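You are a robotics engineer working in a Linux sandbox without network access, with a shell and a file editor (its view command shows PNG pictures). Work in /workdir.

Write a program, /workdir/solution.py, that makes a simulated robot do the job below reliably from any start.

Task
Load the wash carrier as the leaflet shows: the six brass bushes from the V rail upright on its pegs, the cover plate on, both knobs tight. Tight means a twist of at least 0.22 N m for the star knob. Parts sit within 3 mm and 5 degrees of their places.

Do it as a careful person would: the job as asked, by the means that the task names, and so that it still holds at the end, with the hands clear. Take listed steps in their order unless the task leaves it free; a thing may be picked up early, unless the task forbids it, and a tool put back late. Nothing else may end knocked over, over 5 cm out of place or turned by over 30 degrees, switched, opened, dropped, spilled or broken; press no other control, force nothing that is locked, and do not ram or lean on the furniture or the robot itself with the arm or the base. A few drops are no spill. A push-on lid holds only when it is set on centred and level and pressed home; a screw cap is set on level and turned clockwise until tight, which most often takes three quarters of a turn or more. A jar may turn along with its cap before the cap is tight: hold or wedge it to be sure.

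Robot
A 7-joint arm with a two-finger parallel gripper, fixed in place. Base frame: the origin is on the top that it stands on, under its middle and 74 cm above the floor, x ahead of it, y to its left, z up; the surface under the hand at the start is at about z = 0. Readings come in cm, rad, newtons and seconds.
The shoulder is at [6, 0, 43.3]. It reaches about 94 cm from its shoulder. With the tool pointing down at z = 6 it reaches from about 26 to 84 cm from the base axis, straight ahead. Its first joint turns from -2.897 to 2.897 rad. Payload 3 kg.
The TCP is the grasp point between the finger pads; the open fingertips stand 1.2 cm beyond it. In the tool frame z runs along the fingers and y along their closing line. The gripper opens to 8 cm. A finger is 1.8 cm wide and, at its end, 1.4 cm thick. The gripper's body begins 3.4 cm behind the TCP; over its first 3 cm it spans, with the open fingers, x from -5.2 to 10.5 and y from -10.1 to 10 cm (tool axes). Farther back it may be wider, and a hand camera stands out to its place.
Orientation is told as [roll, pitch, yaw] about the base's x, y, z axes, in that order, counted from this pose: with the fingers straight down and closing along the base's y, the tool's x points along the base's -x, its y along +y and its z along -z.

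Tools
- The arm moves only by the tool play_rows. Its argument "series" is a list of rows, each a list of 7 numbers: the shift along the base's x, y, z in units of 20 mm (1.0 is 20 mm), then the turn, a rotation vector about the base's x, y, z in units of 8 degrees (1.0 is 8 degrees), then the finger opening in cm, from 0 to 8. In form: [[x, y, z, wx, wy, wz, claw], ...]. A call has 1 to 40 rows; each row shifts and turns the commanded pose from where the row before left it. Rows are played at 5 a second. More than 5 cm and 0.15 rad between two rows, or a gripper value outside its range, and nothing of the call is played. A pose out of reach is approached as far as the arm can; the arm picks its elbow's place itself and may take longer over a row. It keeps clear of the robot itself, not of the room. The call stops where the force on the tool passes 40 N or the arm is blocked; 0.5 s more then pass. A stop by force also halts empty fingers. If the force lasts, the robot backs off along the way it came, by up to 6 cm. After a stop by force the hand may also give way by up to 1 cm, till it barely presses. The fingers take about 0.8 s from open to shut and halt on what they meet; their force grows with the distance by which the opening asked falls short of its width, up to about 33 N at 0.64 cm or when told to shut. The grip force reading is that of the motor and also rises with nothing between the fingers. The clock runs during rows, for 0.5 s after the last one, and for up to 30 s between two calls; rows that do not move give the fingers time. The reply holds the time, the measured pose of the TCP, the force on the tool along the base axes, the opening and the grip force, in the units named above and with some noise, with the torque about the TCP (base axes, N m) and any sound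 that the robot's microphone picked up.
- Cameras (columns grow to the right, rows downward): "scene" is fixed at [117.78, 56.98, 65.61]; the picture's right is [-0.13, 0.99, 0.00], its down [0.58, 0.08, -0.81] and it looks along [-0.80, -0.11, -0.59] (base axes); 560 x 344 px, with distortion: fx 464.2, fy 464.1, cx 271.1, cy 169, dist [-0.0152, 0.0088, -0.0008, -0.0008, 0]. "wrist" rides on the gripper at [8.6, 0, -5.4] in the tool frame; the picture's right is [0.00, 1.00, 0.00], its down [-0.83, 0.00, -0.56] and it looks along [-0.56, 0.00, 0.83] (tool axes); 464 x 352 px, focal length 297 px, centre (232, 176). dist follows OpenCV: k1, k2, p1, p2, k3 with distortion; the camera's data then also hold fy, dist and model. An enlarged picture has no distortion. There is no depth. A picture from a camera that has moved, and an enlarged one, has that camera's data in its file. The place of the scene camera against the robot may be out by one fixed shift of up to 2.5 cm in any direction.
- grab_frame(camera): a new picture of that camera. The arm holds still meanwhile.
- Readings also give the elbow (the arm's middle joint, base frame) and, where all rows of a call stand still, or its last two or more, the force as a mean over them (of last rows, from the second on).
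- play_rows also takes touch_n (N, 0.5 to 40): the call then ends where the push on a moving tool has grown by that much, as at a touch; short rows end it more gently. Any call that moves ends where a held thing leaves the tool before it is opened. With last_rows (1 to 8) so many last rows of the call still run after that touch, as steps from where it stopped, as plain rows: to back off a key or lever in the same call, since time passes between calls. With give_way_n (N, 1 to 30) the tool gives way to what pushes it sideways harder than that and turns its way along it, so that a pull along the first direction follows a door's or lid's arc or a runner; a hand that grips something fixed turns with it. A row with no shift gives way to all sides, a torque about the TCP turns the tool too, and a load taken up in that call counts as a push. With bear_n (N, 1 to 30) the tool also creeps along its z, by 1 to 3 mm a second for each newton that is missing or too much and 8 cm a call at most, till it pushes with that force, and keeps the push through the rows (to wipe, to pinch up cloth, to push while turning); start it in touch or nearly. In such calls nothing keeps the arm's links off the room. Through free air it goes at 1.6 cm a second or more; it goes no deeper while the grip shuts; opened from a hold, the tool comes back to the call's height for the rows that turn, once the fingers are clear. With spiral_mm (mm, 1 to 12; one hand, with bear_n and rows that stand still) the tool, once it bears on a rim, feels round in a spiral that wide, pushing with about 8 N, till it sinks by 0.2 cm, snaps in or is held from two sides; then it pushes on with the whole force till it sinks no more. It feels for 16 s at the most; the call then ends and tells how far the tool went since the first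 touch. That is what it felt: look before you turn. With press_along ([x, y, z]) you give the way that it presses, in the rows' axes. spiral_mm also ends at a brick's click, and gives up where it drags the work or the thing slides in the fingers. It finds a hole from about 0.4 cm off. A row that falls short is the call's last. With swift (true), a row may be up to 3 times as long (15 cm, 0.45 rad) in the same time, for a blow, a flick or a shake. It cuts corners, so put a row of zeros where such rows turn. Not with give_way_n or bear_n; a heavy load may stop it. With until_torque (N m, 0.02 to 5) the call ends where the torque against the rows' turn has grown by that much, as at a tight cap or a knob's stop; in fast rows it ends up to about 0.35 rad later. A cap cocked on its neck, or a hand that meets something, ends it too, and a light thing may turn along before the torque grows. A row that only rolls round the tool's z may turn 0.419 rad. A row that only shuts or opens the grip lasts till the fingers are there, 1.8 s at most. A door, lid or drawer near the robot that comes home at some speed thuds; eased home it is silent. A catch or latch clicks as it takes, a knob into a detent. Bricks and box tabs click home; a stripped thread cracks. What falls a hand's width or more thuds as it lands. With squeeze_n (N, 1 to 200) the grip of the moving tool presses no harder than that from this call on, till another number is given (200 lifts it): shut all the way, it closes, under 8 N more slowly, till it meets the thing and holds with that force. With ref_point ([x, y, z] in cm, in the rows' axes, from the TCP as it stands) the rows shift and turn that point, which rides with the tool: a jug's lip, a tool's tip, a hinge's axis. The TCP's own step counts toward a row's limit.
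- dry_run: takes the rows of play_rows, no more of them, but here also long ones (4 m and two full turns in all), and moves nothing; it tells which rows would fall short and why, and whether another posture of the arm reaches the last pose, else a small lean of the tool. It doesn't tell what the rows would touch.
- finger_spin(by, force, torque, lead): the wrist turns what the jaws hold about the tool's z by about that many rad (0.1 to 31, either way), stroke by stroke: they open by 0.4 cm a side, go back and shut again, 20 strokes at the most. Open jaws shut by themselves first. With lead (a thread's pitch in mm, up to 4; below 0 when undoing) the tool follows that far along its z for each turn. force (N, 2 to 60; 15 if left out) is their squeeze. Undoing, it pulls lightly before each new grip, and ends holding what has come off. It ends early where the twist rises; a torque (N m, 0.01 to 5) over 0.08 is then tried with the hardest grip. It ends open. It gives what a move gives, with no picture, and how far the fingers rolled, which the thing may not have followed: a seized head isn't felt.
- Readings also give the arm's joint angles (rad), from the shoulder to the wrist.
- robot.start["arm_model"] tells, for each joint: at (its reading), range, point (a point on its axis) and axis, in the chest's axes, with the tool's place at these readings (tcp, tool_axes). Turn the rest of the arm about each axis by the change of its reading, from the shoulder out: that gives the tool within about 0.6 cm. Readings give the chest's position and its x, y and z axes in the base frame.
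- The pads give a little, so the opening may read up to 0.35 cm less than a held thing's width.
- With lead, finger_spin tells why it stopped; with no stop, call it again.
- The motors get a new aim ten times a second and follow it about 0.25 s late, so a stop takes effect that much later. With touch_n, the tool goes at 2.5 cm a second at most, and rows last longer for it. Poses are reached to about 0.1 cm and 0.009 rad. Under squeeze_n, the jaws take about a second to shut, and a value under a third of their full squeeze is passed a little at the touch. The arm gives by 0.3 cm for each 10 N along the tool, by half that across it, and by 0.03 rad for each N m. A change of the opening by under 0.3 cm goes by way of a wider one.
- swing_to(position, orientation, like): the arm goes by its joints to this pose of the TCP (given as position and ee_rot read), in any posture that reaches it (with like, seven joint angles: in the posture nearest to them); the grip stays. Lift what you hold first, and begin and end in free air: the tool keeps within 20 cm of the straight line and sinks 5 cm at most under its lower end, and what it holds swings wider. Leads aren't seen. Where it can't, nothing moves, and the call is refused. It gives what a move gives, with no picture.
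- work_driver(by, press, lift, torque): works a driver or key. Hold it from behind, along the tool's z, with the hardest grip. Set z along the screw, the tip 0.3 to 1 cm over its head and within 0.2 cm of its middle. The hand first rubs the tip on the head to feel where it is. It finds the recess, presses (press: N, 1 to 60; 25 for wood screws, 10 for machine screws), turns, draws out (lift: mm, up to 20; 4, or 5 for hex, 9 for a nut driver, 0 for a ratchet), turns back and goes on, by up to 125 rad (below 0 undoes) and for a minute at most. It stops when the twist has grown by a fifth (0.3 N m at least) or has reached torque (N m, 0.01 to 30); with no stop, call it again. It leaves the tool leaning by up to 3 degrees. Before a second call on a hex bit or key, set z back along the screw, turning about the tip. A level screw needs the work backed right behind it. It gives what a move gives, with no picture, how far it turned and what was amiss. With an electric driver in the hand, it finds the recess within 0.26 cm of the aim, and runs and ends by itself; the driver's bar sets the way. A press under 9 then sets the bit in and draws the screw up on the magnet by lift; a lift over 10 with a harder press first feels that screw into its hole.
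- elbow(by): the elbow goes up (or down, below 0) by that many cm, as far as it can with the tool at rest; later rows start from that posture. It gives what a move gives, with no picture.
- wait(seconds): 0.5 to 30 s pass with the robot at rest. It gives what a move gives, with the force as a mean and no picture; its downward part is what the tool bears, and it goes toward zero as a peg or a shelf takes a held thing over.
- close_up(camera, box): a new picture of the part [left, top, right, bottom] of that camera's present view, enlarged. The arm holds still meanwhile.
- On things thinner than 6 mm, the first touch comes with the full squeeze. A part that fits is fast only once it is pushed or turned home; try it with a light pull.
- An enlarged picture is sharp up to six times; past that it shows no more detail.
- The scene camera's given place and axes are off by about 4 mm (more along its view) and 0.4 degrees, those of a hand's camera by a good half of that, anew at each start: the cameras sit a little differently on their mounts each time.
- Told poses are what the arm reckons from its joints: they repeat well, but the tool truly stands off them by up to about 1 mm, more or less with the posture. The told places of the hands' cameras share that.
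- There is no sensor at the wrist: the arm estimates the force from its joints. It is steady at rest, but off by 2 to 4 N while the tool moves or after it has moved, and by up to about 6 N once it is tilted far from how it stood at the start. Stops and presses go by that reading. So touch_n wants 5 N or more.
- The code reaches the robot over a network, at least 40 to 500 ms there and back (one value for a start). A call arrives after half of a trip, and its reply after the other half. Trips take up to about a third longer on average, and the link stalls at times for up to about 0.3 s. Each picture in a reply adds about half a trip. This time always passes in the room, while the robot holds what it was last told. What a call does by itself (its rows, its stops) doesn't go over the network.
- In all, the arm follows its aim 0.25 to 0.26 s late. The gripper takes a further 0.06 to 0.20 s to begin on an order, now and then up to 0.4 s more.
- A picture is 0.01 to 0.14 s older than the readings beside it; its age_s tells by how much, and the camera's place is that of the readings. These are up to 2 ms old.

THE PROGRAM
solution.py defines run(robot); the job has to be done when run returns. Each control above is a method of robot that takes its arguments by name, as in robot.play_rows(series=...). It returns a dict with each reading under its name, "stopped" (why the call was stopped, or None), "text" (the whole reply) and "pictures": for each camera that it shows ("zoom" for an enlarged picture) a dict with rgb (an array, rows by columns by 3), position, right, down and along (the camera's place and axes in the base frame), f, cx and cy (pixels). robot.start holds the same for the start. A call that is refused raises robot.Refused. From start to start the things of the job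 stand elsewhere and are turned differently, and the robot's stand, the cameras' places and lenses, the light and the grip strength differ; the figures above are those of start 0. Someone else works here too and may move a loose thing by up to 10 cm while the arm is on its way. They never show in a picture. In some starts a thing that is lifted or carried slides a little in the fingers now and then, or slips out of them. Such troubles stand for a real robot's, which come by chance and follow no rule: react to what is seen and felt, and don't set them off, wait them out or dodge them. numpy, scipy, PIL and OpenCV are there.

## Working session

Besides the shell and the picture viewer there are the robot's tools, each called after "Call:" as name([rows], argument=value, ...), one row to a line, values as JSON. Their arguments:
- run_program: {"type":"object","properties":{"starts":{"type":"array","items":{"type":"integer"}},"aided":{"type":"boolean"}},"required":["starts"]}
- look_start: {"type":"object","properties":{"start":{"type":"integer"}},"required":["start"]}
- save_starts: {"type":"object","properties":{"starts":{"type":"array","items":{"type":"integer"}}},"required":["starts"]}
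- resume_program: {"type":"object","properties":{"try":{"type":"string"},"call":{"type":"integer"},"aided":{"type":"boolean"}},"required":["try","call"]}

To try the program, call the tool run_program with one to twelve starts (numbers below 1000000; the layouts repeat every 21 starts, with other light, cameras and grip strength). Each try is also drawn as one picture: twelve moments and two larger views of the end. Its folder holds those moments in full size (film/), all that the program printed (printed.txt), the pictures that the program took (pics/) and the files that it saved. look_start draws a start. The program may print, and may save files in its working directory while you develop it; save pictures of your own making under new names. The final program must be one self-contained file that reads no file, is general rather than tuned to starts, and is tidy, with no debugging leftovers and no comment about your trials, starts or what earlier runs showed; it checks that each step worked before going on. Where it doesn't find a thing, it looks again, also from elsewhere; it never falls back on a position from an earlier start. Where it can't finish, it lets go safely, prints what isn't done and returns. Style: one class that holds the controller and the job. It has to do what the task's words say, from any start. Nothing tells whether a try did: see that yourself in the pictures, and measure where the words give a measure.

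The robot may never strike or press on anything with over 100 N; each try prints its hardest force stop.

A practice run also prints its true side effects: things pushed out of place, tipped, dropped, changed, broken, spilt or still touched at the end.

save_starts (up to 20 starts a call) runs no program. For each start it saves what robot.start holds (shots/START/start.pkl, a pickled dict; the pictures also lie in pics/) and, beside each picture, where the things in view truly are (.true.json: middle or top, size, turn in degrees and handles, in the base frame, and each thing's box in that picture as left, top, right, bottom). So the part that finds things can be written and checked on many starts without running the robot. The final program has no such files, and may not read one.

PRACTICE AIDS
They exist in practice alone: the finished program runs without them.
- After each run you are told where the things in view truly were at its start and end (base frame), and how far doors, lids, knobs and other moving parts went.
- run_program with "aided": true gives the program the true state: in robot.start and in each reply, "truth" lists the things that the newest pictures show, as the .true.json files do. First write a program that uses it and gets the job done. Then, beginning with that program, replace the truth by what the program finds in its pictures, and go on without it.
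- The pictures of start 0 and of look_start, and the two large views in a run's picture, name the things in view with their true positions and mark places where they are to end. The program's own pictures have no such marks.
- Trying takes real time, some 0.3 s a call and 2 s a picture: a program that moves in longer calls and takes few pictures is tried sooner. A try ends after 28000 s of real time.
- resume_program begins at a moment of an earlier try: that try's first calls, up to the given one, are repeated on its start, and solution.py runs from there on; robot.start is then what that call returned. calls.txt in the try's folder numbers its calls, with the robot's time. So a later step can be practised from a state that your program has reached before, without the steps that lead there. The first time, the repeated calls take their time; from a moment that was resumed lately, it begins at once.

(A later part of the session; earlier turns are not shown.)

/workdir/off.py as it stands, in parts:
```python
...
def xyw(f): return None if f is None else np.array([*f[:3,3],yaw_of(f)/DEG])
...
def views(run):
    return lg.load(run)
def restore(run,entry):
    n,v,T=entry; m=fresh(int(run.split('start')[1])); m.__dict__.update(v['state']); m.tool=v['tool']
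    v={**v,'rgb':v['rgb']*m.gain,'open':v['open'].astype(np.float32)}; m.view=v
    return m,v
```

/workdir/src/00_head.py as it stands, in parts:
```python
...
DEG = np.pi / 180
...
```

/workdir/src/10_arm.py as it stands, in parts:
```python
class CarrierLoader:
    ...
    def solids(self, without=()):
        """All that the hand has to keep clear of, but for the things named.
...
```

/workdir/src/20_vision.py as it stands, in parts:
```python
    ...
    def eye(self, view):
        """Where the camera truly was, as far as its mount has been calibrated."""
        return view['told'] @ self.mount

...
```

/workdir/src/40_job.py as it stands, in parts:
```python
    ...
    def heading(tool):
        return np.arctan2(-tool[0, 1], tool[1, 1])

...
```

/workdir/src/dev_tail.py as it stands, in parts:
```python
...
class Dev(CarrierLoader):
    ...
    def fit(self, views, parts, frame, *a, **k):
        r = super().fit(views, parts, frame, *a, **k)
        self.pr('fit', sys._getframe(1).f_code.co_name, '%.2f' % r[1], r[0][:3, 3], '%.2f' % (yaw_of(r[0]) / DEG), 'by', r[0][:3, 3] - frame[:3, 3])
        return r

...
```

```bash
cd /workdir && cat > tmp/q.py <<'E'
import sys; sys.path.insert(0,'.')
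from off import *
for run in ('025_start33','025_start39','025_start24'):
    L=views(run); print(run); last=None
    for i,(n,v,T) in enumerate(L):
        s=v['state']
        if not any(k in n for k in ('seat_cover','check_cover','check_bushes','find_stud','survey')) : continue
        g=lambda w:[(t['centre'],t['yaw']) for t in T or [] if w in t['name']]
        print(i,n,g('cover'),g('carrier'),xyw(s['carrier']),xyw(s['cover']))
E
python tmp/q.py | cut -c1-250 | grep -v "None"; grep -n "check_cover\|seat_cover" runs/025_start33/log.txt | cut -c1-250; awk '/== .* seat_cover/{f=1} /== .* put_knob/{f=0} f' runs/025_start33/log.txt | cut -c1-400
```

```text
025_start33
41 205 look_from<check_bushes [([82.5, -7.9, 2.2], 94.0)] [([51.1, -15.1, 5.2], -5.0)] [ 51.16 -14.85   0.    -5.97] [82.56 -7.9   0.   93.34]
45 222 look_from<check_cover [([51.1, -15.1, 10.3], 175.0)] [([51.1, -15.1, 5.2], -5.0)] [ 51.12 -15.1    0.    -5.8 ] [ 51.12 -15.1    8.1  174.2 ]
49 238 look_from<survey [([51.1, -15.1, 10.3], 175.0)] [([51.1, -15.1, 5.2], -5.0)] [ 51.1  -15.09   0.    -6.15] [ 51.1  -15.09   8.09 173.85]
50 240 look_from<survey [([51.1, -15.1, 10.3], 175.0)] [([51.1, -15.1, 5.2], -5.0)] [ 51.1  -15.09   0.    -6.15] [ 51.1  -15.09   8.09 173.85]
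55 263 close_up<find_stud [([51.1, -15.1, 10.3], 175.0)] [([51.1, -15.1, 5.2], -5.0)] [ 50.91 -15.38   0.    -6.29] [ 50.91 -15.38   8.32 173.71]
63 296 close_up<find_stud [([51.1, -15.1, 10.3], 175.0)] [([51.1, -15.1, 5.2], -5.0)] [ 50.91 -15.38   0.    -6.29] [ 50.91 -15.38   8.32 173.71]
85 444 look_from<check_cover [([51.1, -15.1, 10.3], 175.0)] [([51.1, -15.1, 5.2], -5.0)] [ 50.91 -15.38   0.    -6.29] [ 50.91 -15.38   8.32 173.71]
025_start39
44 214 look_from<check_bushes [([82.9, -12.2, 2.2], 21.0)] [([46.7, -11.5, 5.2], 6.0)] [ 46.86 -11.35   0.     4.73] [ 82.99 -12.05   0.    19.31]
48 232 look_from<check_cover [([46.6, -11.4, 10.3], -174.0)] [([46.7, -11.5, 5.2], 6.0)] [ 46.7  -11.49   0.     4.49] [  46.7   -11.49    8.1  -175.51]
56 267 close_up<find_stud [([46.6, -11.4, 10.3], -174.0)] [([46.7, -11.5, 5.2], 6.0)] [ 46.59 -11.37   0.     4.45] [  46.59  -11.37    8.1  -175.55]
59 286 look_from<survey [([46.6, -11.4, 10.3], -174.0)] [([46.7, -11.5, 5.2], 6.0)] [ 46.59 -11.37   0.     4.45] [  46.59  -11.37    8.1  -175.55]
60 288 look_from<survey [([46.6, -11.4, 10.3], -174.0)] [([46.7, -11.5, 5.2], 6.0)] [ 46.59 -11.37   0.     4.45] [  46.59  -11.37    8.1  -175.55]
65 306 close_up<find_stud [([46.6, -11.4, 10.3], -174.0)] [([46.7, -11.5, 5.2], 6.0)] [ 46.44 -11.59   0.     4.5 ] [ 46.44 -11.59   8.23   4.5 ]
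70 328 close_up<find_stud [([46.6, -11.4, 10.3], -174.0)] [([46.7, -11.5, 5.2], 6.0)] [ 46.44 -11.59   0.     4.5 ] [ 46.44 -11.59   8.23   4.5 ]
89 458 look_from<check_cover [([46.6, -11.4, 10.3], -174.0)] [([46.7, -11.5, 5.2], 6.0)] [ 46.44 -11.59   0.     4.5 ] [ 46.44 -11.59   8.23   4.5 ]
025_start24
44 214 look_from<check_bushes [([87.9, -15.8, 2.2], -178.0)] [([47.0, -12.0, 5.2], 2.0)] [ 46.93 -12.12   0.     2.4 ] [ 87.81 -15.99   0.     1.41]
48 232 look_from<check_cover [([46.9, -12.0, 10.3], 2.0)] [([47.0, -12.0, 5.2], 2.0)] [ 46.89 -12.15   0.     2.2 ] [ 46.89 -12.15   8.1    2.2 ]
54 256 look_from<survey [([46.9, -12.0, 10.3], 2.0)] [([47.0, -12.0, 5.2], 2.0)] [ 46.87 -12.16   0.     1.72] [ 46.87 -12.16   8.13   1.72]
55 258 look_from<survey [([46.9, -12.0, 10.3], 2.0)] [([47.0, -12.0, 5.2], 2.0)] [ 46.87 -12.16   0.     1.72] [ 46.87 -12.16   8.13   1.72]
59 275 look_from<survey [([46.9, -12.0, 10.3], 2.0)] [([47.0, -12.0, 5.2], 2.0)] [ 46.8  -12.21   0.     1.69] [ 46.8  -12.21   8.28   1.69]
60 277 look_from<survey [([46.9, -12.0, 10.3], 2.0)] [([47.0, -12.0, 5.2], 2.0)] [ 46.8  -12.21   0.     1.69] [ 46.8  -12.21   8.28   1.69]
65 293 close_up<find_stud [([46.9, -12.0, 10.3], 2.0)] [([47.0, -12.0, 5.2], 2.0)] [ 46.81 -12.19   0.     1.69] [ 46.81 -12.19   8.32   1.69]
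69 313 look_from<survey [([46.9, -12.0, 10.3], 2.0)] [([47.0, -12.0, 5.2], 2.0)] [ 46.81 -12.19   0.     1.69] [ 46.81 -12.19   8.32   1.69]
70 315 look_from<survey [([46.9, -12.0, 10.3], 2.0)] [([47.0, -12.0, 5.2], 2.0)] [ 46.81 -12.19   0.     1.69] [ 46.81 -12.19   8.32   1.69]
75 330 close_up<find_stud [([46.9, -12.0, 10.3], 2.0)] [([47.0, -12.0, 5.2], 2.0)] [ 46.78 -12.21   0.     1.66] [ 46.78 -12.21   8.28   1.66]
95 461 look_from<check_cover [([46.9, -12.0, 10.3], 2.0)] [([47.0, -12.0, 5.2], 2.0)] [ 46.78 -12.21   0.     1.66] [ 46.78 -12.21   8.28   1.66]
299:== 213 seat_cover ()
304:217 375s play_ press_home<seat_cover {'bear_n': 12, 'spiral_mm': 3, 'press_along': [0, 0, -1]} p [51.25, -15.12, 12.06] r [ -0.74  -2.01 173.89] f [-4.9, -0.8, 2.6] gap 1.8 38.0 
308:220 379s play_ seat_cover<method  p [51.25, -15.05, 19.84] r [ -0.92  -1.78 172.29] f [0.2, 1.6, -0.6] gap 4.49 0.1 
310:221 381s swing look_from<check_cover  p [52.02, -15.2, 30.87] r [  0.11  12.32 172.29] f [-0.8, 1.3, -1.7] gap 4.49 0.0 
606:443 1115s swing look_from<check_cover  p [56.0, -15.84, 30.53] r [-0.11 27.27 -6.36] f [-1.3, 1.4, -0.3] gap 5.64 0.0 
== 213 seat_cover ()
    fit measure_held 0.99 [ 51.16 -14.83  14.06] 173.08 by [-0.03  0.01  0.01]
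    held cover True moved [-0.03 -0.   -0.01] 0.8 at [ 51.16 -14.83  14.06] 173.1 tilt 0.5 true [51.2, -14.8, 16.3] 174.0 0
215 355s play_ lower<set_down  p [51.15, -15.13, 15.13] r [ -0.17   0.   175.21] f [-2.1, 2.0, -3.8] gap 1.79 37.9 
216 358s play_ lower<set_down {'touch_n': 13.0} p [51.21, -15.19, 12.15] r [ -0.4    0.   175.21] f [0.9, 0.8, 2.0] gap 1.79 37.5 
217 375s play_ press_home<seat_cover {'bear_n': 12, 'spiral_mm': 3, 'press_along': [0, 0, -1]} p [51.25, -15.12, 12.06] r [ -0.74  -2.01 173.89] f [-4.9, -0.8, 2.6] gap 1.8 38.0 
    fit measure_held 0.96 [ 51.15 -15.1    8.07] 173.88 by [-0.13 -0.04  0.04]
    held cover True moved [ 0.08  0.05 -0.04] 2.2 at [ 51.15 -15.1    8.07] 173.9 tilt 0.3 true [51.1, -15.1, 10.3] 175.0 0
219 377s play_ grip<release  p [51.2, -15.11, 12.06] r [ -0.52  -2.01 174.41] f [-0.3, 1.8, -1.3] gap 4.49 0.1 
220 379s play_ seat_cover<method  p [51.25, -15.05, 19.84] r [ -0.92  -1.78 172.29] f [0.2, 1.6, -0.6] gap 4.49 0.1 
    plans look_from 12 12 0.1s cost 1.0 room 21.2 [-0.23 -0.06 -0.1   2.58  0.08  0.42 -3.4 ]
221 381s swing look_from<check_cover  p [52.02, -15.2, 30.87] r [  0.11  12.32 172.29] f [-0.8, 1.3, -1.7] gap 4.49 0.0 
    fit fit_cover 0.94 [ 51.1  -15.09   8.09] 173.85 by [-0.02  0.01 -0.01]
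```

```bash
cd /workdir && cat > tmp/q.py <<'E'
import sys; sys.path.insert(0,'.')
from off import *
for s in (21,23,24,26,28,33,37,39):
    run='025_start%d'%s
    L=views(run); M=L[-1][1]['state']['mount']
    print(run,'mount',M[:3,3],Rotation.from_matrix(M[:3,:3]).as_rotvec()/DEG, 'focal',L[0][1]['focal'],L[0][1]['centre'])
    out=[]
    for e in L:
        if 'calibrate' in e[0] or 'check_bushes' in e[0]:
            m,v=restore(run,e); m.mount=np.eye(4)
            c,sh=m.fit([v],[(m.carrier_outline,whiteness)],m.carrier,(1,1,1,0,0,0.1),(0.8,0.4,0.2,0.2),m.solids(('table','carrier')))
            print('   ',e[0],xyw(c),'%.2f'%sh,'tool yaw %.0f'%(m.heading(m.tool)/DEG),[(t['centre'],t['yaw']) for t in e[2] if 'carrier' in t['name']])
    T=[t['centre'] for t in L[-1][2] if 'bush' in t['name']]
E
python tmp/q.py | cut -c1-250
```

```text
025_start21 mount [ 0.2  -0.14 -0.17] [ 0.08 -0.08 -0.16] focal 296.7 [231.5 175.5]
    9 look_from<calibrate [42.28 37.34 -0.15 30.89] 1.00 tool yaw 121 [([42.3, 37.1, 5.2], 31.0)]
    11 look_from<calibrate [42.61 37.17 -0.12 30.95] 1.00 tool yaw 31 [([42.3, 37.1, 5.2], 31.0)]
    13 look_from<calibrate [42.25 36.86 -0.13 30.94] 1.00 tool yaw -59 [([42.3, 37.1, 5.2], 31.0)]
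    15 look_from<calibrate [41.91 37.08 -0.11 30.96] 1.00 tool yaw -149 [([42.3, 37.1, 5.2], 31.0)]
025_start23 mount [-0.05  0.    0.11] [-0.14 -0.22  0.05] focal 296.7 [231.5 175.5]
    9 look_from<calibrate [ 47.21 -12.86   0.1   -1.44] 1.00 tool yaw 89 [([47.4, -12.6, 5.2], -1.0)]
    11 look_from<calibrate [ 47.28 -12.61   0.02  -1.38] 1.00 tool yaw -2 [([47.4, -12.6, 5.2], -1.0)]
    13 look_from<calibrate [ 47.59 -12.7    0.14  -1.46] 1.00 tool yaw -91 [([47.4, -12.6, 5.2], -1.0)]
    15 look_from<calibrate [ 47.57 -12.95   0.05  -1.38] 1.00 tool yaw 179 [([47.4, -12.6, 5.2], -1.0)]
    224 look_from<check_bushes [ 47.52 -12.95   0.04  -1.26] 0.97 tool yaw 179 [([47.4, -12.6, 5.2], -1.0)]
025_start24 mount [-0.04  0.04 -0.06] [-0.01  0.04  0.32] focal 296.7 [231.5 175.5]
    9 look_from<calibrate [ 46.89 -12.17  -0.09   2.43] 1.00 tool yaw 92 [([47.0, -12.0, 5.2], 2.0)]
    11 look_from<calibrate [ 46.89 -12.14  -0.1    2.44] 1.00 tool yaw 2 [([47.0, -12.0, 5.2], 2.0)]
    13 look_from<calibrate [ 46.89 -12.09  -0.04   2.49] 1.00 tool yaw -88 [([47.0, -12.0, 5.2], 2.0)]
    15 look_from<calibrate [ 46.88 -12.13  -0.07   2.38] 0.99 tool yaw -178 [([47.0, -12.0, 5.2], 2.0)]
    214 look_from<check_bushes [ 46.86 -12.14  -0.09   2.52] 1.00 tool yaw 3 [([47.0, -12.0, 5.2], 2.0)]
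025_start26 mount [-0.07 -0.    0.2 ] [ 0.17  0.19 -0.01] focal 296.7 [231.5 175.5]
    11 look_from<calibrate [ 34.   -39.65   0.2  -43.37] 1.00 tool yaw 46 [([33.9, -39.7, 5.2], 136.0)]
    13 look_from<calibrate [ 33.89 -39.71   0.2  -43.41] 1.00 tool yaw -44 [([33.9, -39.7, 5.2], 136.0)]
    15 look_from<calibrate [ 33.83 -39.68   0.2  -43.38] 1.00 tool yaw -133 [([33.9, -39.7, 5.2], 136.0)]
    17 look_from<calibrate [ 33.85 -39.57   0.17 -43.41] 1.00 tool yaw 137 [([33.9, -39.7, 5.2], 136.0)]
    192 look_from<check_bushes [ 33.92 -39.77   0.19 -43.37] 1.00 tool yaw -44 [([33.9, -39.7, 5.2], 136.0)]
025_start28 mount [-0.06 -0.03  0.18] [-0.07 -0.19  0.73] focal 296.7 [231.5 175.5]
    9 look_from<calibrate [47.98 -3.46  0.19  1.13] 1.00 tool yaw 91 [([48.1, -3.4, 5.2], 1.0)]
    11 look_from<calibrate [47.99 -3.33  0.11  1.11] 1.00 tool yaw 1 [([48.1, -3.4, 5.2], 1.0)]
    13 look_from<calibrate [48.24 -3.39  0.2   1.14] 1.00 tool yaw -89 [([48.1, -3.4, 5.2], 1.0)]
    15 look_from<calibrate [48.2  -3.53  0.14  1.12] 1.00 tool yaw -179 [([48.1, -3.4, 5.2], 1.0)]
025_start33 mount [0.08 0.16 0.17] [-0.08 -0.12  0.79] focal 296.7 [231.5 175.5]
    9 look_from<calibrate [ 51.17 -15.33   0.14  -4.97] 1.00 tool yaw 85 [([51.1, -15.1, 5.2], -5.0)]
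    11 look_from<calibrate [ 50.83 -15.15   0.02  -4.96] 1.00 tool yaw -5 [([51.1, -15.1, 5.2], -5.0)]
    13 look_from<calibrate [ 51.1  -14.88   0.16  -4.93] 1.00 tool yaw -95 [([51.1, -15.1, 5.2], -5.0)]
    15 look_from<calibrate [ 51.35 -15.04   0.06  -4.99] 1.00 tool yaw 175 [([51.1, -15.1, 5.2], -5.0)]
    205 look_from<check_bushes [ 51.39 -15.05   0.08  -5.02] 0.98 tool yaw 174 [([51.1, -15.1, 5.2], -5.0)]
025_start37 mount [ 0.11 -0.32  0.23] [-0.01 -0.18  0.04] focal 296.7 [231.5 175.5]
    13 look_from<calibrate [44.54 -5.3   0.26  0.33] 1.00 tool yaw 90 [([44.5, -5.5, 5.2], 0.0)]
    15 look_from<calibrate [44.71 -5.56  0.33  0.36] 0.99 tool yaw 0 [([44.5, -5.5, 5.2], 0.0)]
    17 look_from<calibrate [44.56 -5.86  0.27  0.37] 0.99 tool yaw -90 [([44.5, -5.5, 5.2], 0.0)]
    19 look_from<calibrate [44.32 -5.55  0.31  0.34] 1.00 tool yaw -180 [([44.5, -5.5, 5.2], 0.0)]
    231 look_from<check_bushes [44.8  -5.55  0.29  0.3 ] 1.00 tool yaw 0 [([44.5, -5.6, 5.2], 0.0)]
025_start39 mount [ 0.18  0.29 -0.09] [ 0.13 -0.34  1.33] focal 296.7 [231.5 175.5]
    9 look_from<calibrate [ 46.75 -11.67  -0.14   5.82] 1.00 tool yaw 96 [([46.7, -11.5, 5.2], 6.0)]
    11 look_from<calibrate [ 46.58 -11.59  -0.15   5.78] 0.99 tool yaw 6 [([46.7, -11.5, 5.2], 6.0)]
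    13 look_from<calibrate [ 46.6  -11.28  -0.11   5.85] 1.00 tool yaw -85 [([46.7, -11.5, 5.2], 6.0)]
    15 look_from<calibrate [ 46.7  -11.36  -0.28   5.8 ] 1.00 tool yaw -174 [([46.7, -11.5, 5.2], 6.0)]
    214 look_from<check_bushes [ 46.86 -11.4   -0.17   5.82] 0.99 tool yaw -175 [([46.7, -11.5, 5.2], 6.0)]
```

```bash
cd /workdir && for s in 23 24 26 33 37 39; do echo == $s; awk '/== .* start_knob/{f=1} /== .* (put_knob|tighten_knobs|let_go)/{f=0} f' runs/025_start$s/log.txt | grep "held knob\|touch_n\|press_home" | cut -c1-200; done; echo; awk '/== .* run_down \(0/{f=1} /== .* run_down \(1/{f=0} f' runs/025_start37/log.txt | cut -c1-420 | head -40
```

```text
== 23
    held knob True moved [ 0.11  0.03 -0.1 ] 0.4 at [ 33.38 -12.49  14.41] 156.1 tilt 0.6 true [33.4, -12.4, 15.4] 156.0 0
307 688s play_ lower<start_knob {'touch_n': 13.0} p [33.6, -12.36, 11.61] r [  0.     0.63 155.79] f [0.6, -1.0, -0.7] gap 3.42 38.6 stopped in row 6: the force on the tool changed by as much as was a
308 693s play_ press_home<start_knob {'bear_n': 8, 'spiral_mm': 4, 'press_along': [0, 0, -1]} p [33.6, -12.36, 11.61] r [ -0.11   0.4  155.79] f [0.6, -1.9, -0.6] gap 3.42 38.5 stopped in row 2: it sa
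    held knob True moved [ 0.03 -0.01 -0.08] 0.6 at [ 61.19 -13.18  14.35] 156.1 tilt 0.9 true [61.2, -13.1, 15.4] 37.0 1
327 728s play_ lower<start_knob {'touch_n': 13.0} p [61.22, -13.0, 11.46] r [  0.4    0.4  156.07] f [0.2, -1.2, 2.0] gap 3.42 39.2 stopped in row 6: the force on the tool changed by as much as was as
328 737s play_ press_home<start_knob {'bear_n': 8, 'spiral_mm': 4, 'press_along': [0, 0, -1]} p [61.23, -13.04, 11.47] r [  0.29   0.97 155.9 ] f [-1.5, 0.0, 2.4] gap 3.42 39.6 stopped in row 2: it sa
== 24
    held knob True moved [ 0.23 -0.03  0.61] 1.3 at [ 32.84 -12.83  13.65] 69.2 tilt 1.3 true [32.9, -12.7, 14.6] 70.0 1
295 584s play_ lower<start_knob {'touch_n': 13.0} p [33.21, -12.52, 12.34] r [ 0.   -0.97 69.1 ] f [-1.0, -1.3, 5.4] gap 3.38 31.1 stopped in row 6: the force on the tool changed by as much as was ask
296 590s play_ press_home<start_knob {'bear_n': 8, 'spiral_mm': 4, 'press_along': [0, 0, -1]} p [33.22, -12.52, 12.32] r [ 0.52 -1.09 68.98] f [0.4, -2.2, -1.9] gap 3.38 31.2 stopped in row 2: it sank
    held knob True moved [-0.06 -0.01 -0.04] 0.1 at [ 60.74 -11.84  14.38] 1.8 tilt 0.2 true [60.6, -11.8, 15.4] -178.0 0
332 653s play_ lower<start_knob {'touch_n': 13.0} p [60.83, -11.53, 11.55] r [-0.11  0.11  1.83] f [-1.0, 0.0, 2.3] gap 3.44 30.8 stopped in row 5: the force on the tool changed by as much as was aske
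333 660s play_ press_home<start_knob {'bear_n': 8, 'spiral_mm': 4, 'press_along': [0, 0, -1]} p [60.83, -11.53, 11.55] r [-0.29  0.17  1.38] f [0.2, -0.7, 1.8] gap 3.44 31.1 stopped in row 2: it sank 
== 26
    held knob True moved [ 0.23 -0.04 -0.23] 0.1 at [ 23.83 -29.91  14.58] -88.9 tilt 0.4 true [23.8, -29.9, 15.5] 30.0 0
242 464s play_ lower<start_knob {'touch_n': 13.0} p [24.02, -30.41, 11.51] r [  0.    -0.11 -88.69] f [-1.3, -0.3, 0.7] gap 3.42 40.6 stopped in row 5: the force on the tool changed by as much as was 
243 470s play_ press_home<start_knob {'bear_n': 8, 'spiral_mm': 4, 'press_along': [0, 0, -1]} p [24.02, -30.41, 11.51] r [  0.11  -0.52 -89.32] f [-0.9, -1.5, -0.2] gap 3.42 39.7 stopped in row 2: it 
== 33
    held knob True moved [ 0.2   0.03 -0.18] 0.5 at [ 36.79 -13.84  14.47] -6.2 tilt 0.5 true [36.9, -13.9, 15.4] 115.0 0
265 452s play_ lower<start_knob {'touch_n': 13.0} p [37.5, -13.96, 11.57] r [ 0.29 -0.29 -6.7 ] f [-4.9, 3.0, 1.0] gap 3.42 37.3 stopped in row 5: the force on the tool changed by as much as was asked
266 458s play_ press_home<start_knob {'bear_n': 8, 'spiral_mm': 4, 'press_along': [0, 0, -1]} p [37.5, -13.95, 11.56] r [ 0.29 -0.52 -5.67] f [-1.4, 1.8, 0.2] gap 3.42 37.8 stopped in row 2: it sank a
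    held knob True moved [ 0.23  0.   -0.07] 0.5 at [ 64.69 -16.7   14.36] -73.8 tilt 0.7 true [64.7, -16.6, 15.4] -88.0 0
298 514s play_ lower<start_knob {'touch_n': 13.0} p [64.92, -16.56, 11.53] r [  0.06   0.17 -73.8 ] f [-2.1, 1.2, 0.6] gap 3.33 38.2 stopped in row 6: the force on the tool changed by as much as was a
299 522s play_ press_home<start_knob {'bear_n': 8, 'spiral_mm': 4, 'press_along': [0, 0, -1]} p [64.92, -16.56, 11.52] r [ -0.29   0.52 -74.2 ] f [-1.7, 0.0, 0.3] gap 3.33 38.4 stopped in row 2: it sa
== 37
    held knob True moved [ 0.24  0.01 -0.2 ] 0.3 at [30.61 -5.52 14.51] -67.1 tilt 0.3 true [30.6, -5.6, 15.4] 38.0 0
270 517s play_ lower<start_knob {'touch_n': 13.0} p [30.89, -5.78, 12.4] r [  0.29  -0.63 -67.61] f [-1.8, 0.9, 0.5] gap 3.33 30.2 stopped in row 4: the force on the tool changed by as much as was ask
271 524s play_ press_home<start_knob {'bear_n': 8, 'spiral_mm': 4, 'press_along': [0, 0, -1]} p [30.75, -5.76, 11.57] r [ -0.23  -0.4  -67.72] f [-1.1, 0.2, -0.7] gap 3.33 29.7 stopped in row 2: it sa
    held knob True moved [ 0.1   0.02 -0.24] 0.1 at [58.52 -5.48 14.48] -90.0 tilt 0.1 true [58.5, -5.5, 15.4] -135.0 0
290 557s play_ lower<start_knob {'touch_n': 13.0} p [58.34, -5.58, 11.49] r [ -0.11  -0.06 -90.01] f [-3.6, 3.4, 7.7] gap 3.33 30.1 
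291 561s play_ press_home<start_knob {'bear_n': 8, 'spiral_mm': 4, 'press_along': [0, 0, -1]} p [58.34, -5.58, 11.48] r [  0.06  -0.11 -90.47] f [0.1, -0.2, -0.8] gap 3.33 29.9 stopped in row 2: it sa
== 39
    held knob True moved [ 0.12 -0.01 -0.02] 0.5 at [ 32.75 -12.33  14.35] -108.4 tilt 0.6 true [32.7, -12.3, 15.4] -123.0 0
    held knob True moved [ 0.02  0.   -0.04] 0.4 at [ 32.59 -12.67  14.27] -85.5 tilt 0.2 true [32.6, -12.7, 15.3] -99.0 0
308 592s play_ lower<start_knob {'touch_n': 13.0} p [32.93, -12.93, 11.56] r [ -0.11   0.29 -85.49] f [-1.0, -2.3, 1.2] gap 3.33 43.7 stopped in row 5: the force on the tool changed by as much as was 
309 596s play_ press_home<start_knob {'bear_n': 8, 'spiral_mm': 4, 'press_along': [0, 0, -1]} p [32.94, -12.93, 11.55] r [ -0.11   0.29 -85.43] f [-2.2, -4.4, -1.5] gap 3.33 43.8 stopped in row 2: it 
    held knob True moved [-0.05  0.05 -0.07] 0.5 at [ 60.26 -10.49  14.35] 139.3 tilt 0.6 true [60.4, -10.6, 15.4] -55.0 0
330 631s play_ lower<start_knob {'touch_n': 13.0} p [60.38, -10.12, 12.17] r [ -0.17   0.17 139.29] f [-1.3, -0.1, 0.0] gap 3.33 43.7 stopped in row 5: the force on the tool changed by as much as was 
331 649s play_ press_home<start_knob {'bear_n': 8, 'spiral_mm': 4, 'press_along': [0, 0, -1]} p [60.34, -10.12, 11.51] r [ -0.29   0.52 139.  ] f [-11.1, 1.6, 9.1] gap 3.33 44.2 

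== 293 run_down (0,)
    plans look_at_knob 1 1 0.1s cost 5.4 room 2.4 [-0.68  0.28  0.62  2.67  2.57 -0.29 -1.49]
294 566s swing look_at_knob<look_at_knob  p [55.0, -10.01, 21.88] r [ 18.91   3.21 -79.18] f [-0.4, 0.4, -0.4] gap 5.63 0.1 
295 570s swing look_at_knob<look_at_knob  p [30.68, -5.63, 16.33] r [ -0.11  -0.29 -67.21] f [0.6, -0.6, 0.0] gap 5.63 0.0 
    best look_at_knob 1.00
    fit look_at_knob 0.97 [30.76 -5.71  9.52] -82.77 by [ 0.08  0.01 -0.01]
    knob on stud 0 [30.76 -5.71  9.52] gap 0.77 true [30.7, -5.7, 10.6] 37.0 0 cover true [44.6, -5.6, 10.3] -180.0 0
298 572s play_ lower<spin  p [30.85, -5.76, 15.18] r [  0.29   0.11 -67.32] f [-0.1, -0.5, -0.6] gap 5.63 0.1 
299 574s play_ lower<spin {'touch_n': 13.0} p [30.85, -5.76, 11.58] r [ -0.4    0.29 -67.27] f [-0.8, -0.1, -1.9] gap 5.63 0.1 
300 629s finge spin<run_down {'by': 14.0, 'force': 15, 'torque': 0.35, 'lead': 1.25} p [30.71, -5.68, 11.35] r [  -0.52   -0.23 -150.57] f [-3.0, 0.3, -0.9] gap 5.16 0.1 
301 630s play_ grip<spin  p [30.71, -5.67, 11.35] r [  -0.52   -0.23 -150.57] f [-3.0, 0.5, -0.7] gap 5.57 0.0 
302 632s play_ spin<run_down  p [30.66, -5.71, 15.37] r [  -0.4    -0.29 -150.57] f [0.4, -0.5, -1.5] gap 5.57 0.1 
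    plans look_at_knob 1 1 0.1s cost 4.7 room 2.4 [-0.85  0.3   0.83  2.71  2.35 -0.32 -1.24]
303 635s swing look_at_knob<look_at_knob  p [30.79, -5.7, 16.42] r [  0.11   0.   -67.49] f [-0.3, -0.4, -1.1] gap 5.57 0.0 
    best look_at_knob 1.00
    fit look_at_knob 0.97 [30.73 -5.67  9.27] -45.62 by [0.05 0.05 0.04]
    knob on stud 0 [30.73 -5.67  9.27] gap 0.52 true [30.7, -5.7, 10.3] -46.0 0 cover true [44.6, -5.6, 10.3] -180.0 0
306 637s play_ lower<spin  p [30.69, -5.68, 14.88] r [  0.11   0.11 -67.44] f [-1.4, 0.4, -0.5] gap 5.57 0.1 
307 640s play_ lower<spin {'touch_n': 13.0} p [30.71, -5.66, 11.36] r [ -0.29  -0.11 -67.38] f [-1.2, 0.5, -1.0] gap 5.57 0.0 
308 694s finge spin<run_down {'by': 14.0, 'force': 15, 'torque': 0.35, 'lead': 1.25} p [30.73, -5.69, 11.19] r [   0.23   -0.4  -150.63] f [-2.0, -0.3, -1.0] gap 5.31 0.1 
309 696s play_ grip<spin  p [30.73, -5.69, 11.19] r [   0.23   -0.4  -150.63] f [-2.1, 0.2, -0.8] gap 5.6 0.0 
310 697s play_ spin<run_down  p [30.69, -5.66, 15.07] r [   0.17   -0.4  -150.29] f [-0.8, 0.2, -1.5] gap 5.6 0.0 
    plans look_at_knob 1 1 0.0s cost 5.4 room 2.4 [-0.68  0.28  0.62  2.67  2.57 -0.29 -1.49]
311 701s swing look_at_knob<look_at_knob  p [57.28, -29.98, 50.86] r [  57.98   15.13 -123.3 ] f [0.0, -0.1, -1.4] gap 5.6 0.1 
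312 704s swing look_at_knob<look_at_knob  p [30.75, -5.67, 16.46] r [ -0.11   0.   -67.32] f [-0.5, 0.6, -1.3] gap 5.6 0.1 
    best look_at_knob 1.00
    fit look_at_knob 0.96 [30.75 -5.69  8.97] -70.23 by [0.01 0.   0.04]
    knob on stud 0 [30.75 -5.69  8.97] gap 0.22 true [30.7, -5.7, 10.0] -130.0 0 cover true [44.6, -5.6, 10.3] -180.0 0
315 705s play_ lower<spin  p [30.79, -5.73, 14.51] r [ -0.11   0.11 -67.49] f [-1.2, 0.9, -0.4] gap 5.6 0.1 
316 708s play_ lower<spin {'touch_n': 13.0} p [30.77, -5.65, 11.14] r [  0.23  -0.23 -67.38] f [-1.3, 0.5, -0.6] gap 5.6 0.0 
317 738s finge spin<run_down {'by': 7.14280478032697, 'force': 15, 'torque': 0.35, 'lead': 1.25} p [30.76, -5.63, 11.13] r [   0.52    0.11 -116.6 ] f [-1.2, -0.9, -1.2] gap 5.34 0.0 
318 740s play_ grip<spin  p [30.76, -5.63, 11.13] r [   0.52    0.   -116.6 ] f [-1.2, -1.0, -0.9] gap 5.65 0.1 
319 741s play_ spin<run_down  p [30.74, -5.57, 15.03] r [   0.4     0.   -116.71] f [-0.2, 0.8, -1.9] gap 5.65 0.0 
    plans look_at_knob 1 1 0.1s cost 5.2 room 2.4 [-0.68  0.28  0.62  2.67  2.57 -0.29 -1.49]
320 746s swing look_at_knob<look_at_knob  p [30.79, -5.66, 16.45] r [ -0.06   0.11 -67.27] f [-0.6, 0.0, -0.1] gap 5.65 0.0 
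    best look_at_knob 1.00
    fit look_at_knob 0.99 [30.73 -5.69  8.84] -60.40 by [0.05 0.03 0.03]
    knob on stud 0 [30.73 -5.69  8.84] gap 0.09 true [30.7, -5.7, 9.9] 180.0 0 cover true [44.6, -5.6, 10.3] -180.0 0
```

```bash
cd /workdir && for s in 21 23 24 26 28 33 37 39; do echo -n "$s: "; grep "held " runs/025_start$s/log.txt | grep moved | sed -E 's/ *held ([a-z]+) [A-Za-z]+ moved \[ *([-0-9.]+) +([-0-9.]+) +([-0-9.]+) *\] ([0-9.]+).*/\1(\2,\4,\5)/' | tr '\n' ' ' | sed 's/bush/b/g;s/knob/K/g;s/cover/C/g'; echo; grep -h "grip<take" runs/025_start$s/log.txt | sed -E 's/.*gap ([0-9.]+) ([0-9.]+).*/\1/' | tr '\n' ' '; echo;  done; sed -n 300,312p runs/025_start24/calls.txt | cut -c1-250; grep -n "sound\|thud\|click" runs/025_start2[46]/log.txt | cut -c1-300 | head
```

```text
21: b(-0.08,0.01,0.3) b(0.26,-0.12,0.7) b(-0.07,0.01,0.1) b(0.3,-0.06,2.1) b(-0.12,0.09,0.3) b(0.25,-0.16,0.5) b(-0.06,0.13,0.9) b(0.25,-0.14,1.0) b(-0.11,-0.11,0.5) b(0.21,-0.17,0.6) b(-0.08,0.06,0.3) b(0.21,-0.16,0.6) 
5.29 5.29 5.29 5.29 5.29 5.29 5.36 5.36 5.29 5.29 5.29 5.29 
23: K(-0.06,-0.05,0.5) b(0.01,-0.,0.7) b(0.17,-0.12,0.5) b(0.03,0.06,0.3) b(0.15,-0.11,0.4) b(-0.04,0.11,0.3) b(0.13,-0.17,0.5) b(0.03,0.04,0.0) b(0.18,-0.02,0.7) b(-0.02,0.08,0.5) b(0.18,-0.06,0.6) b(0.03,-0.01,0.3) b(0.24,0.01,0.5) C(-0.08,0.11,0.4) C(-0.03,-0.02,0.2) C(0.,0.04,0.1) K(0.88,-0.2,6.1) K(0.11,-0.1,0.4) K(0.03,-0.08,0.6) 
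3.42 5.29 5.29 5.29 5.29 5.29 5.29 5.37 5.35 5.29 5.29 5.29 5.29 1.78 3.4 3.42 3.42 3.42 
24: K(0.21,-0.09,1.0) b(0.05,0.08,3.9) b(0.16,-0.12,0.2) b(-0.03,0.19,4.0) b(0.15,-0.13,0.4) b(-0.06,-0.07,0.3) b(0.22,-0.1,0.5) b(-0.01,-0.04,0.2) b(0.12,-0.13,0.6) b(-0.01,-0.03,0.2) b(0.17,-0.13,0.4) b(0.,-0.17,0.3) b(0.14,-0.05,0.3) C(-0.,0.07,0.1) C(-0.01,-0.07,2.6) K(0.52,-0.14,8.3) K(0.23,0.61,1.3) K(-0.06,-0.04,0.1) 
3.34 5.28 5.3 5.28 5.28 5.28 5.3 5.38 5.36 5.38 5.36 5.28 5.3 1.79 3.42 3.44 3.44 3.44 3.44 
26: b(-0.11,-0.01,0.2) b(0.23,-0.09,0.5) b(0.01,0.07,4.4) b(0.28,-0.16,0.8) b(-0.05,-0.05,0.2) b(0.29,-0.12,0.6) b(-0.03,-0.04,0.2) b(0.21,-0.08,0.9) b(-0.33,0.31,1.0) b(0.28,-0.13,0.6) b(-0.09,-0.05,0.1) b(0.29,-0.15,0.5) C(0.09,0.02,0.2) C(0.01,-0.03,0.3) K(0.13,-0.14,0.8) K(0.23,-0.23,0.1) K(0.12,-0.16,0.1) 
5.29 5.29 5.29 5.29 5.29 5.29 5.29 5.29 5.29 5.29 5.29 5.29 1.8 3.42 3.42 3.42 3.42 3.42 
28: K(0.15,-0.2,0.5) K(0.17,-0.19,0.6) b(-0.08,0.09,0.4) b(0.17,-0.07,0.7) b(-0.04,0.03,0.6) b(0.22,-0.09,0.6) b(-0.06,0.04,0.4) b(0.26,-0.12,0.3) b(-0.07,-0.01,0.5) b(0.15,-0.09,0.5) b(-0.,0.,0.6) b(0.2,-0.08,0.6) b(-0.02,0.06,0.3) b(0.23,-0.11,0.4) b(0.,0.,0.0) b(0.22,-0.11,0.4) b(-0.15,-0.4,0.4) b(0.21,-0.08,0.5) b(-0.08,0.01,0.8) b(0.2,-0.04,0.6) b(-0.07,-0.22,0.8) b(0.18,-0.09,0.7) b(-0.09,-0.73,1.4) 
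3.36 3.46 5.28 5.28 5.28 5.28 5.28 5.3 5.28 5.3 5.3 5.3 5.3 5.3 5.3 5.28 5.3 
33: b(-0.15,-0.06,0.4) b(0.22,-0.06,0.6) b(-0.36,0.32,2.7) b(0.24,-0.08,0.7) b(-0.05,0.01,0.4) b(0.17,-0.14,0.6) b(-0.02,-0.09,0.6) b(0.12,-0.05,0.7) b(-0.01,-0.09,0.5) b(0.16,-0.11,0.6) b(-0.28,0.35,3.8) b(0.22,-0.13,0.6) C(-0.03,-0.01,0.8) C(0.08,-0.04,2.2) K(0.2,-0.18,0.5) K(0.,0.,0.0) K(0.23,-0.07,0.5) 
5.29 5.3 5.29 5.3 5.29 5.3 5.29 5.3 5.29 5.29 5.29 5.29 1.79 0.0 3.42 3.33 3.33 
37: K(0.21,-0.2,0.1) b(-0.03,-0.01,0.2) b(0.18,-0.04,1.0) b(-0.03,-0.02,0.3) b(0.3,-0.12,0.5) b(-0.08,0.01,0.3) b(0.27,-0.12,0.5) b(-0.04,0.04,0.3) b(0.18,0.,1.2) b(-0.01,-0.06,0.2) b(0.24,-0.16,0.8) b(-0.,0.02,0.3) b(0.33,-0.09,0.6) C(-0.02,-0.02,0.3) C(0.06,-0.02,0.4) K(0.24,-0.2,0.3) K(0.1,-0.24,0.1) 
3.33 5.28 5.28 5.28 5.28 5.28 5.28 5.28 5.28 5.28 5.28 5.28 5.31 1.8 3.33 3.33 
39: K(0.06,-0.09,0.3) b(-0.1,0.11,0.9) b(0.15,-0.07,0.5) b(-0.03,0.02,0.6) b(0.13,-0.1,0.6) b(-0.02,-0.01,0.8) b(0.22,-0.06,0.6) b(-0.03,0.05,3.9) b(0.05,-0.07,0.4) b(-0.08,0.02,0.7) b(0.07,-0.08,0.6) b(-0.05,-0.04,0.6) b(0.11,-0.03,0.7) C(-0.03,0.12,1.3) C(0.06,-0.09,1.5) K(0.12,-0.18,0.4) K(0.12,-0.02,0.5) K(0.04,-0.02,0.1) K(0.02,-0.04,0.4) K(-0.05,-0.07,0.5) 
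3.4 5.3 5.3 5.3 5.3 5.3 5.3 5.37 5.37 5.3 5.3 5.3 5.3 1.77 3.33 3.33 3.33 3.33 
300 596.9 s grab_frame
301 597.1 s close_up
302 600.3 s swing_to
303 600.5 s dry_run
304 604.8 s play_rows
305 604.9 s close_up
306 607.7 s play_rows
307 609.0 s play_rows
308 611.8 s play_rows
309 612.9 s play_rows
310 617.5 s play_rows
311 619.2 s play_rows
312 622.7 s swing_to
```

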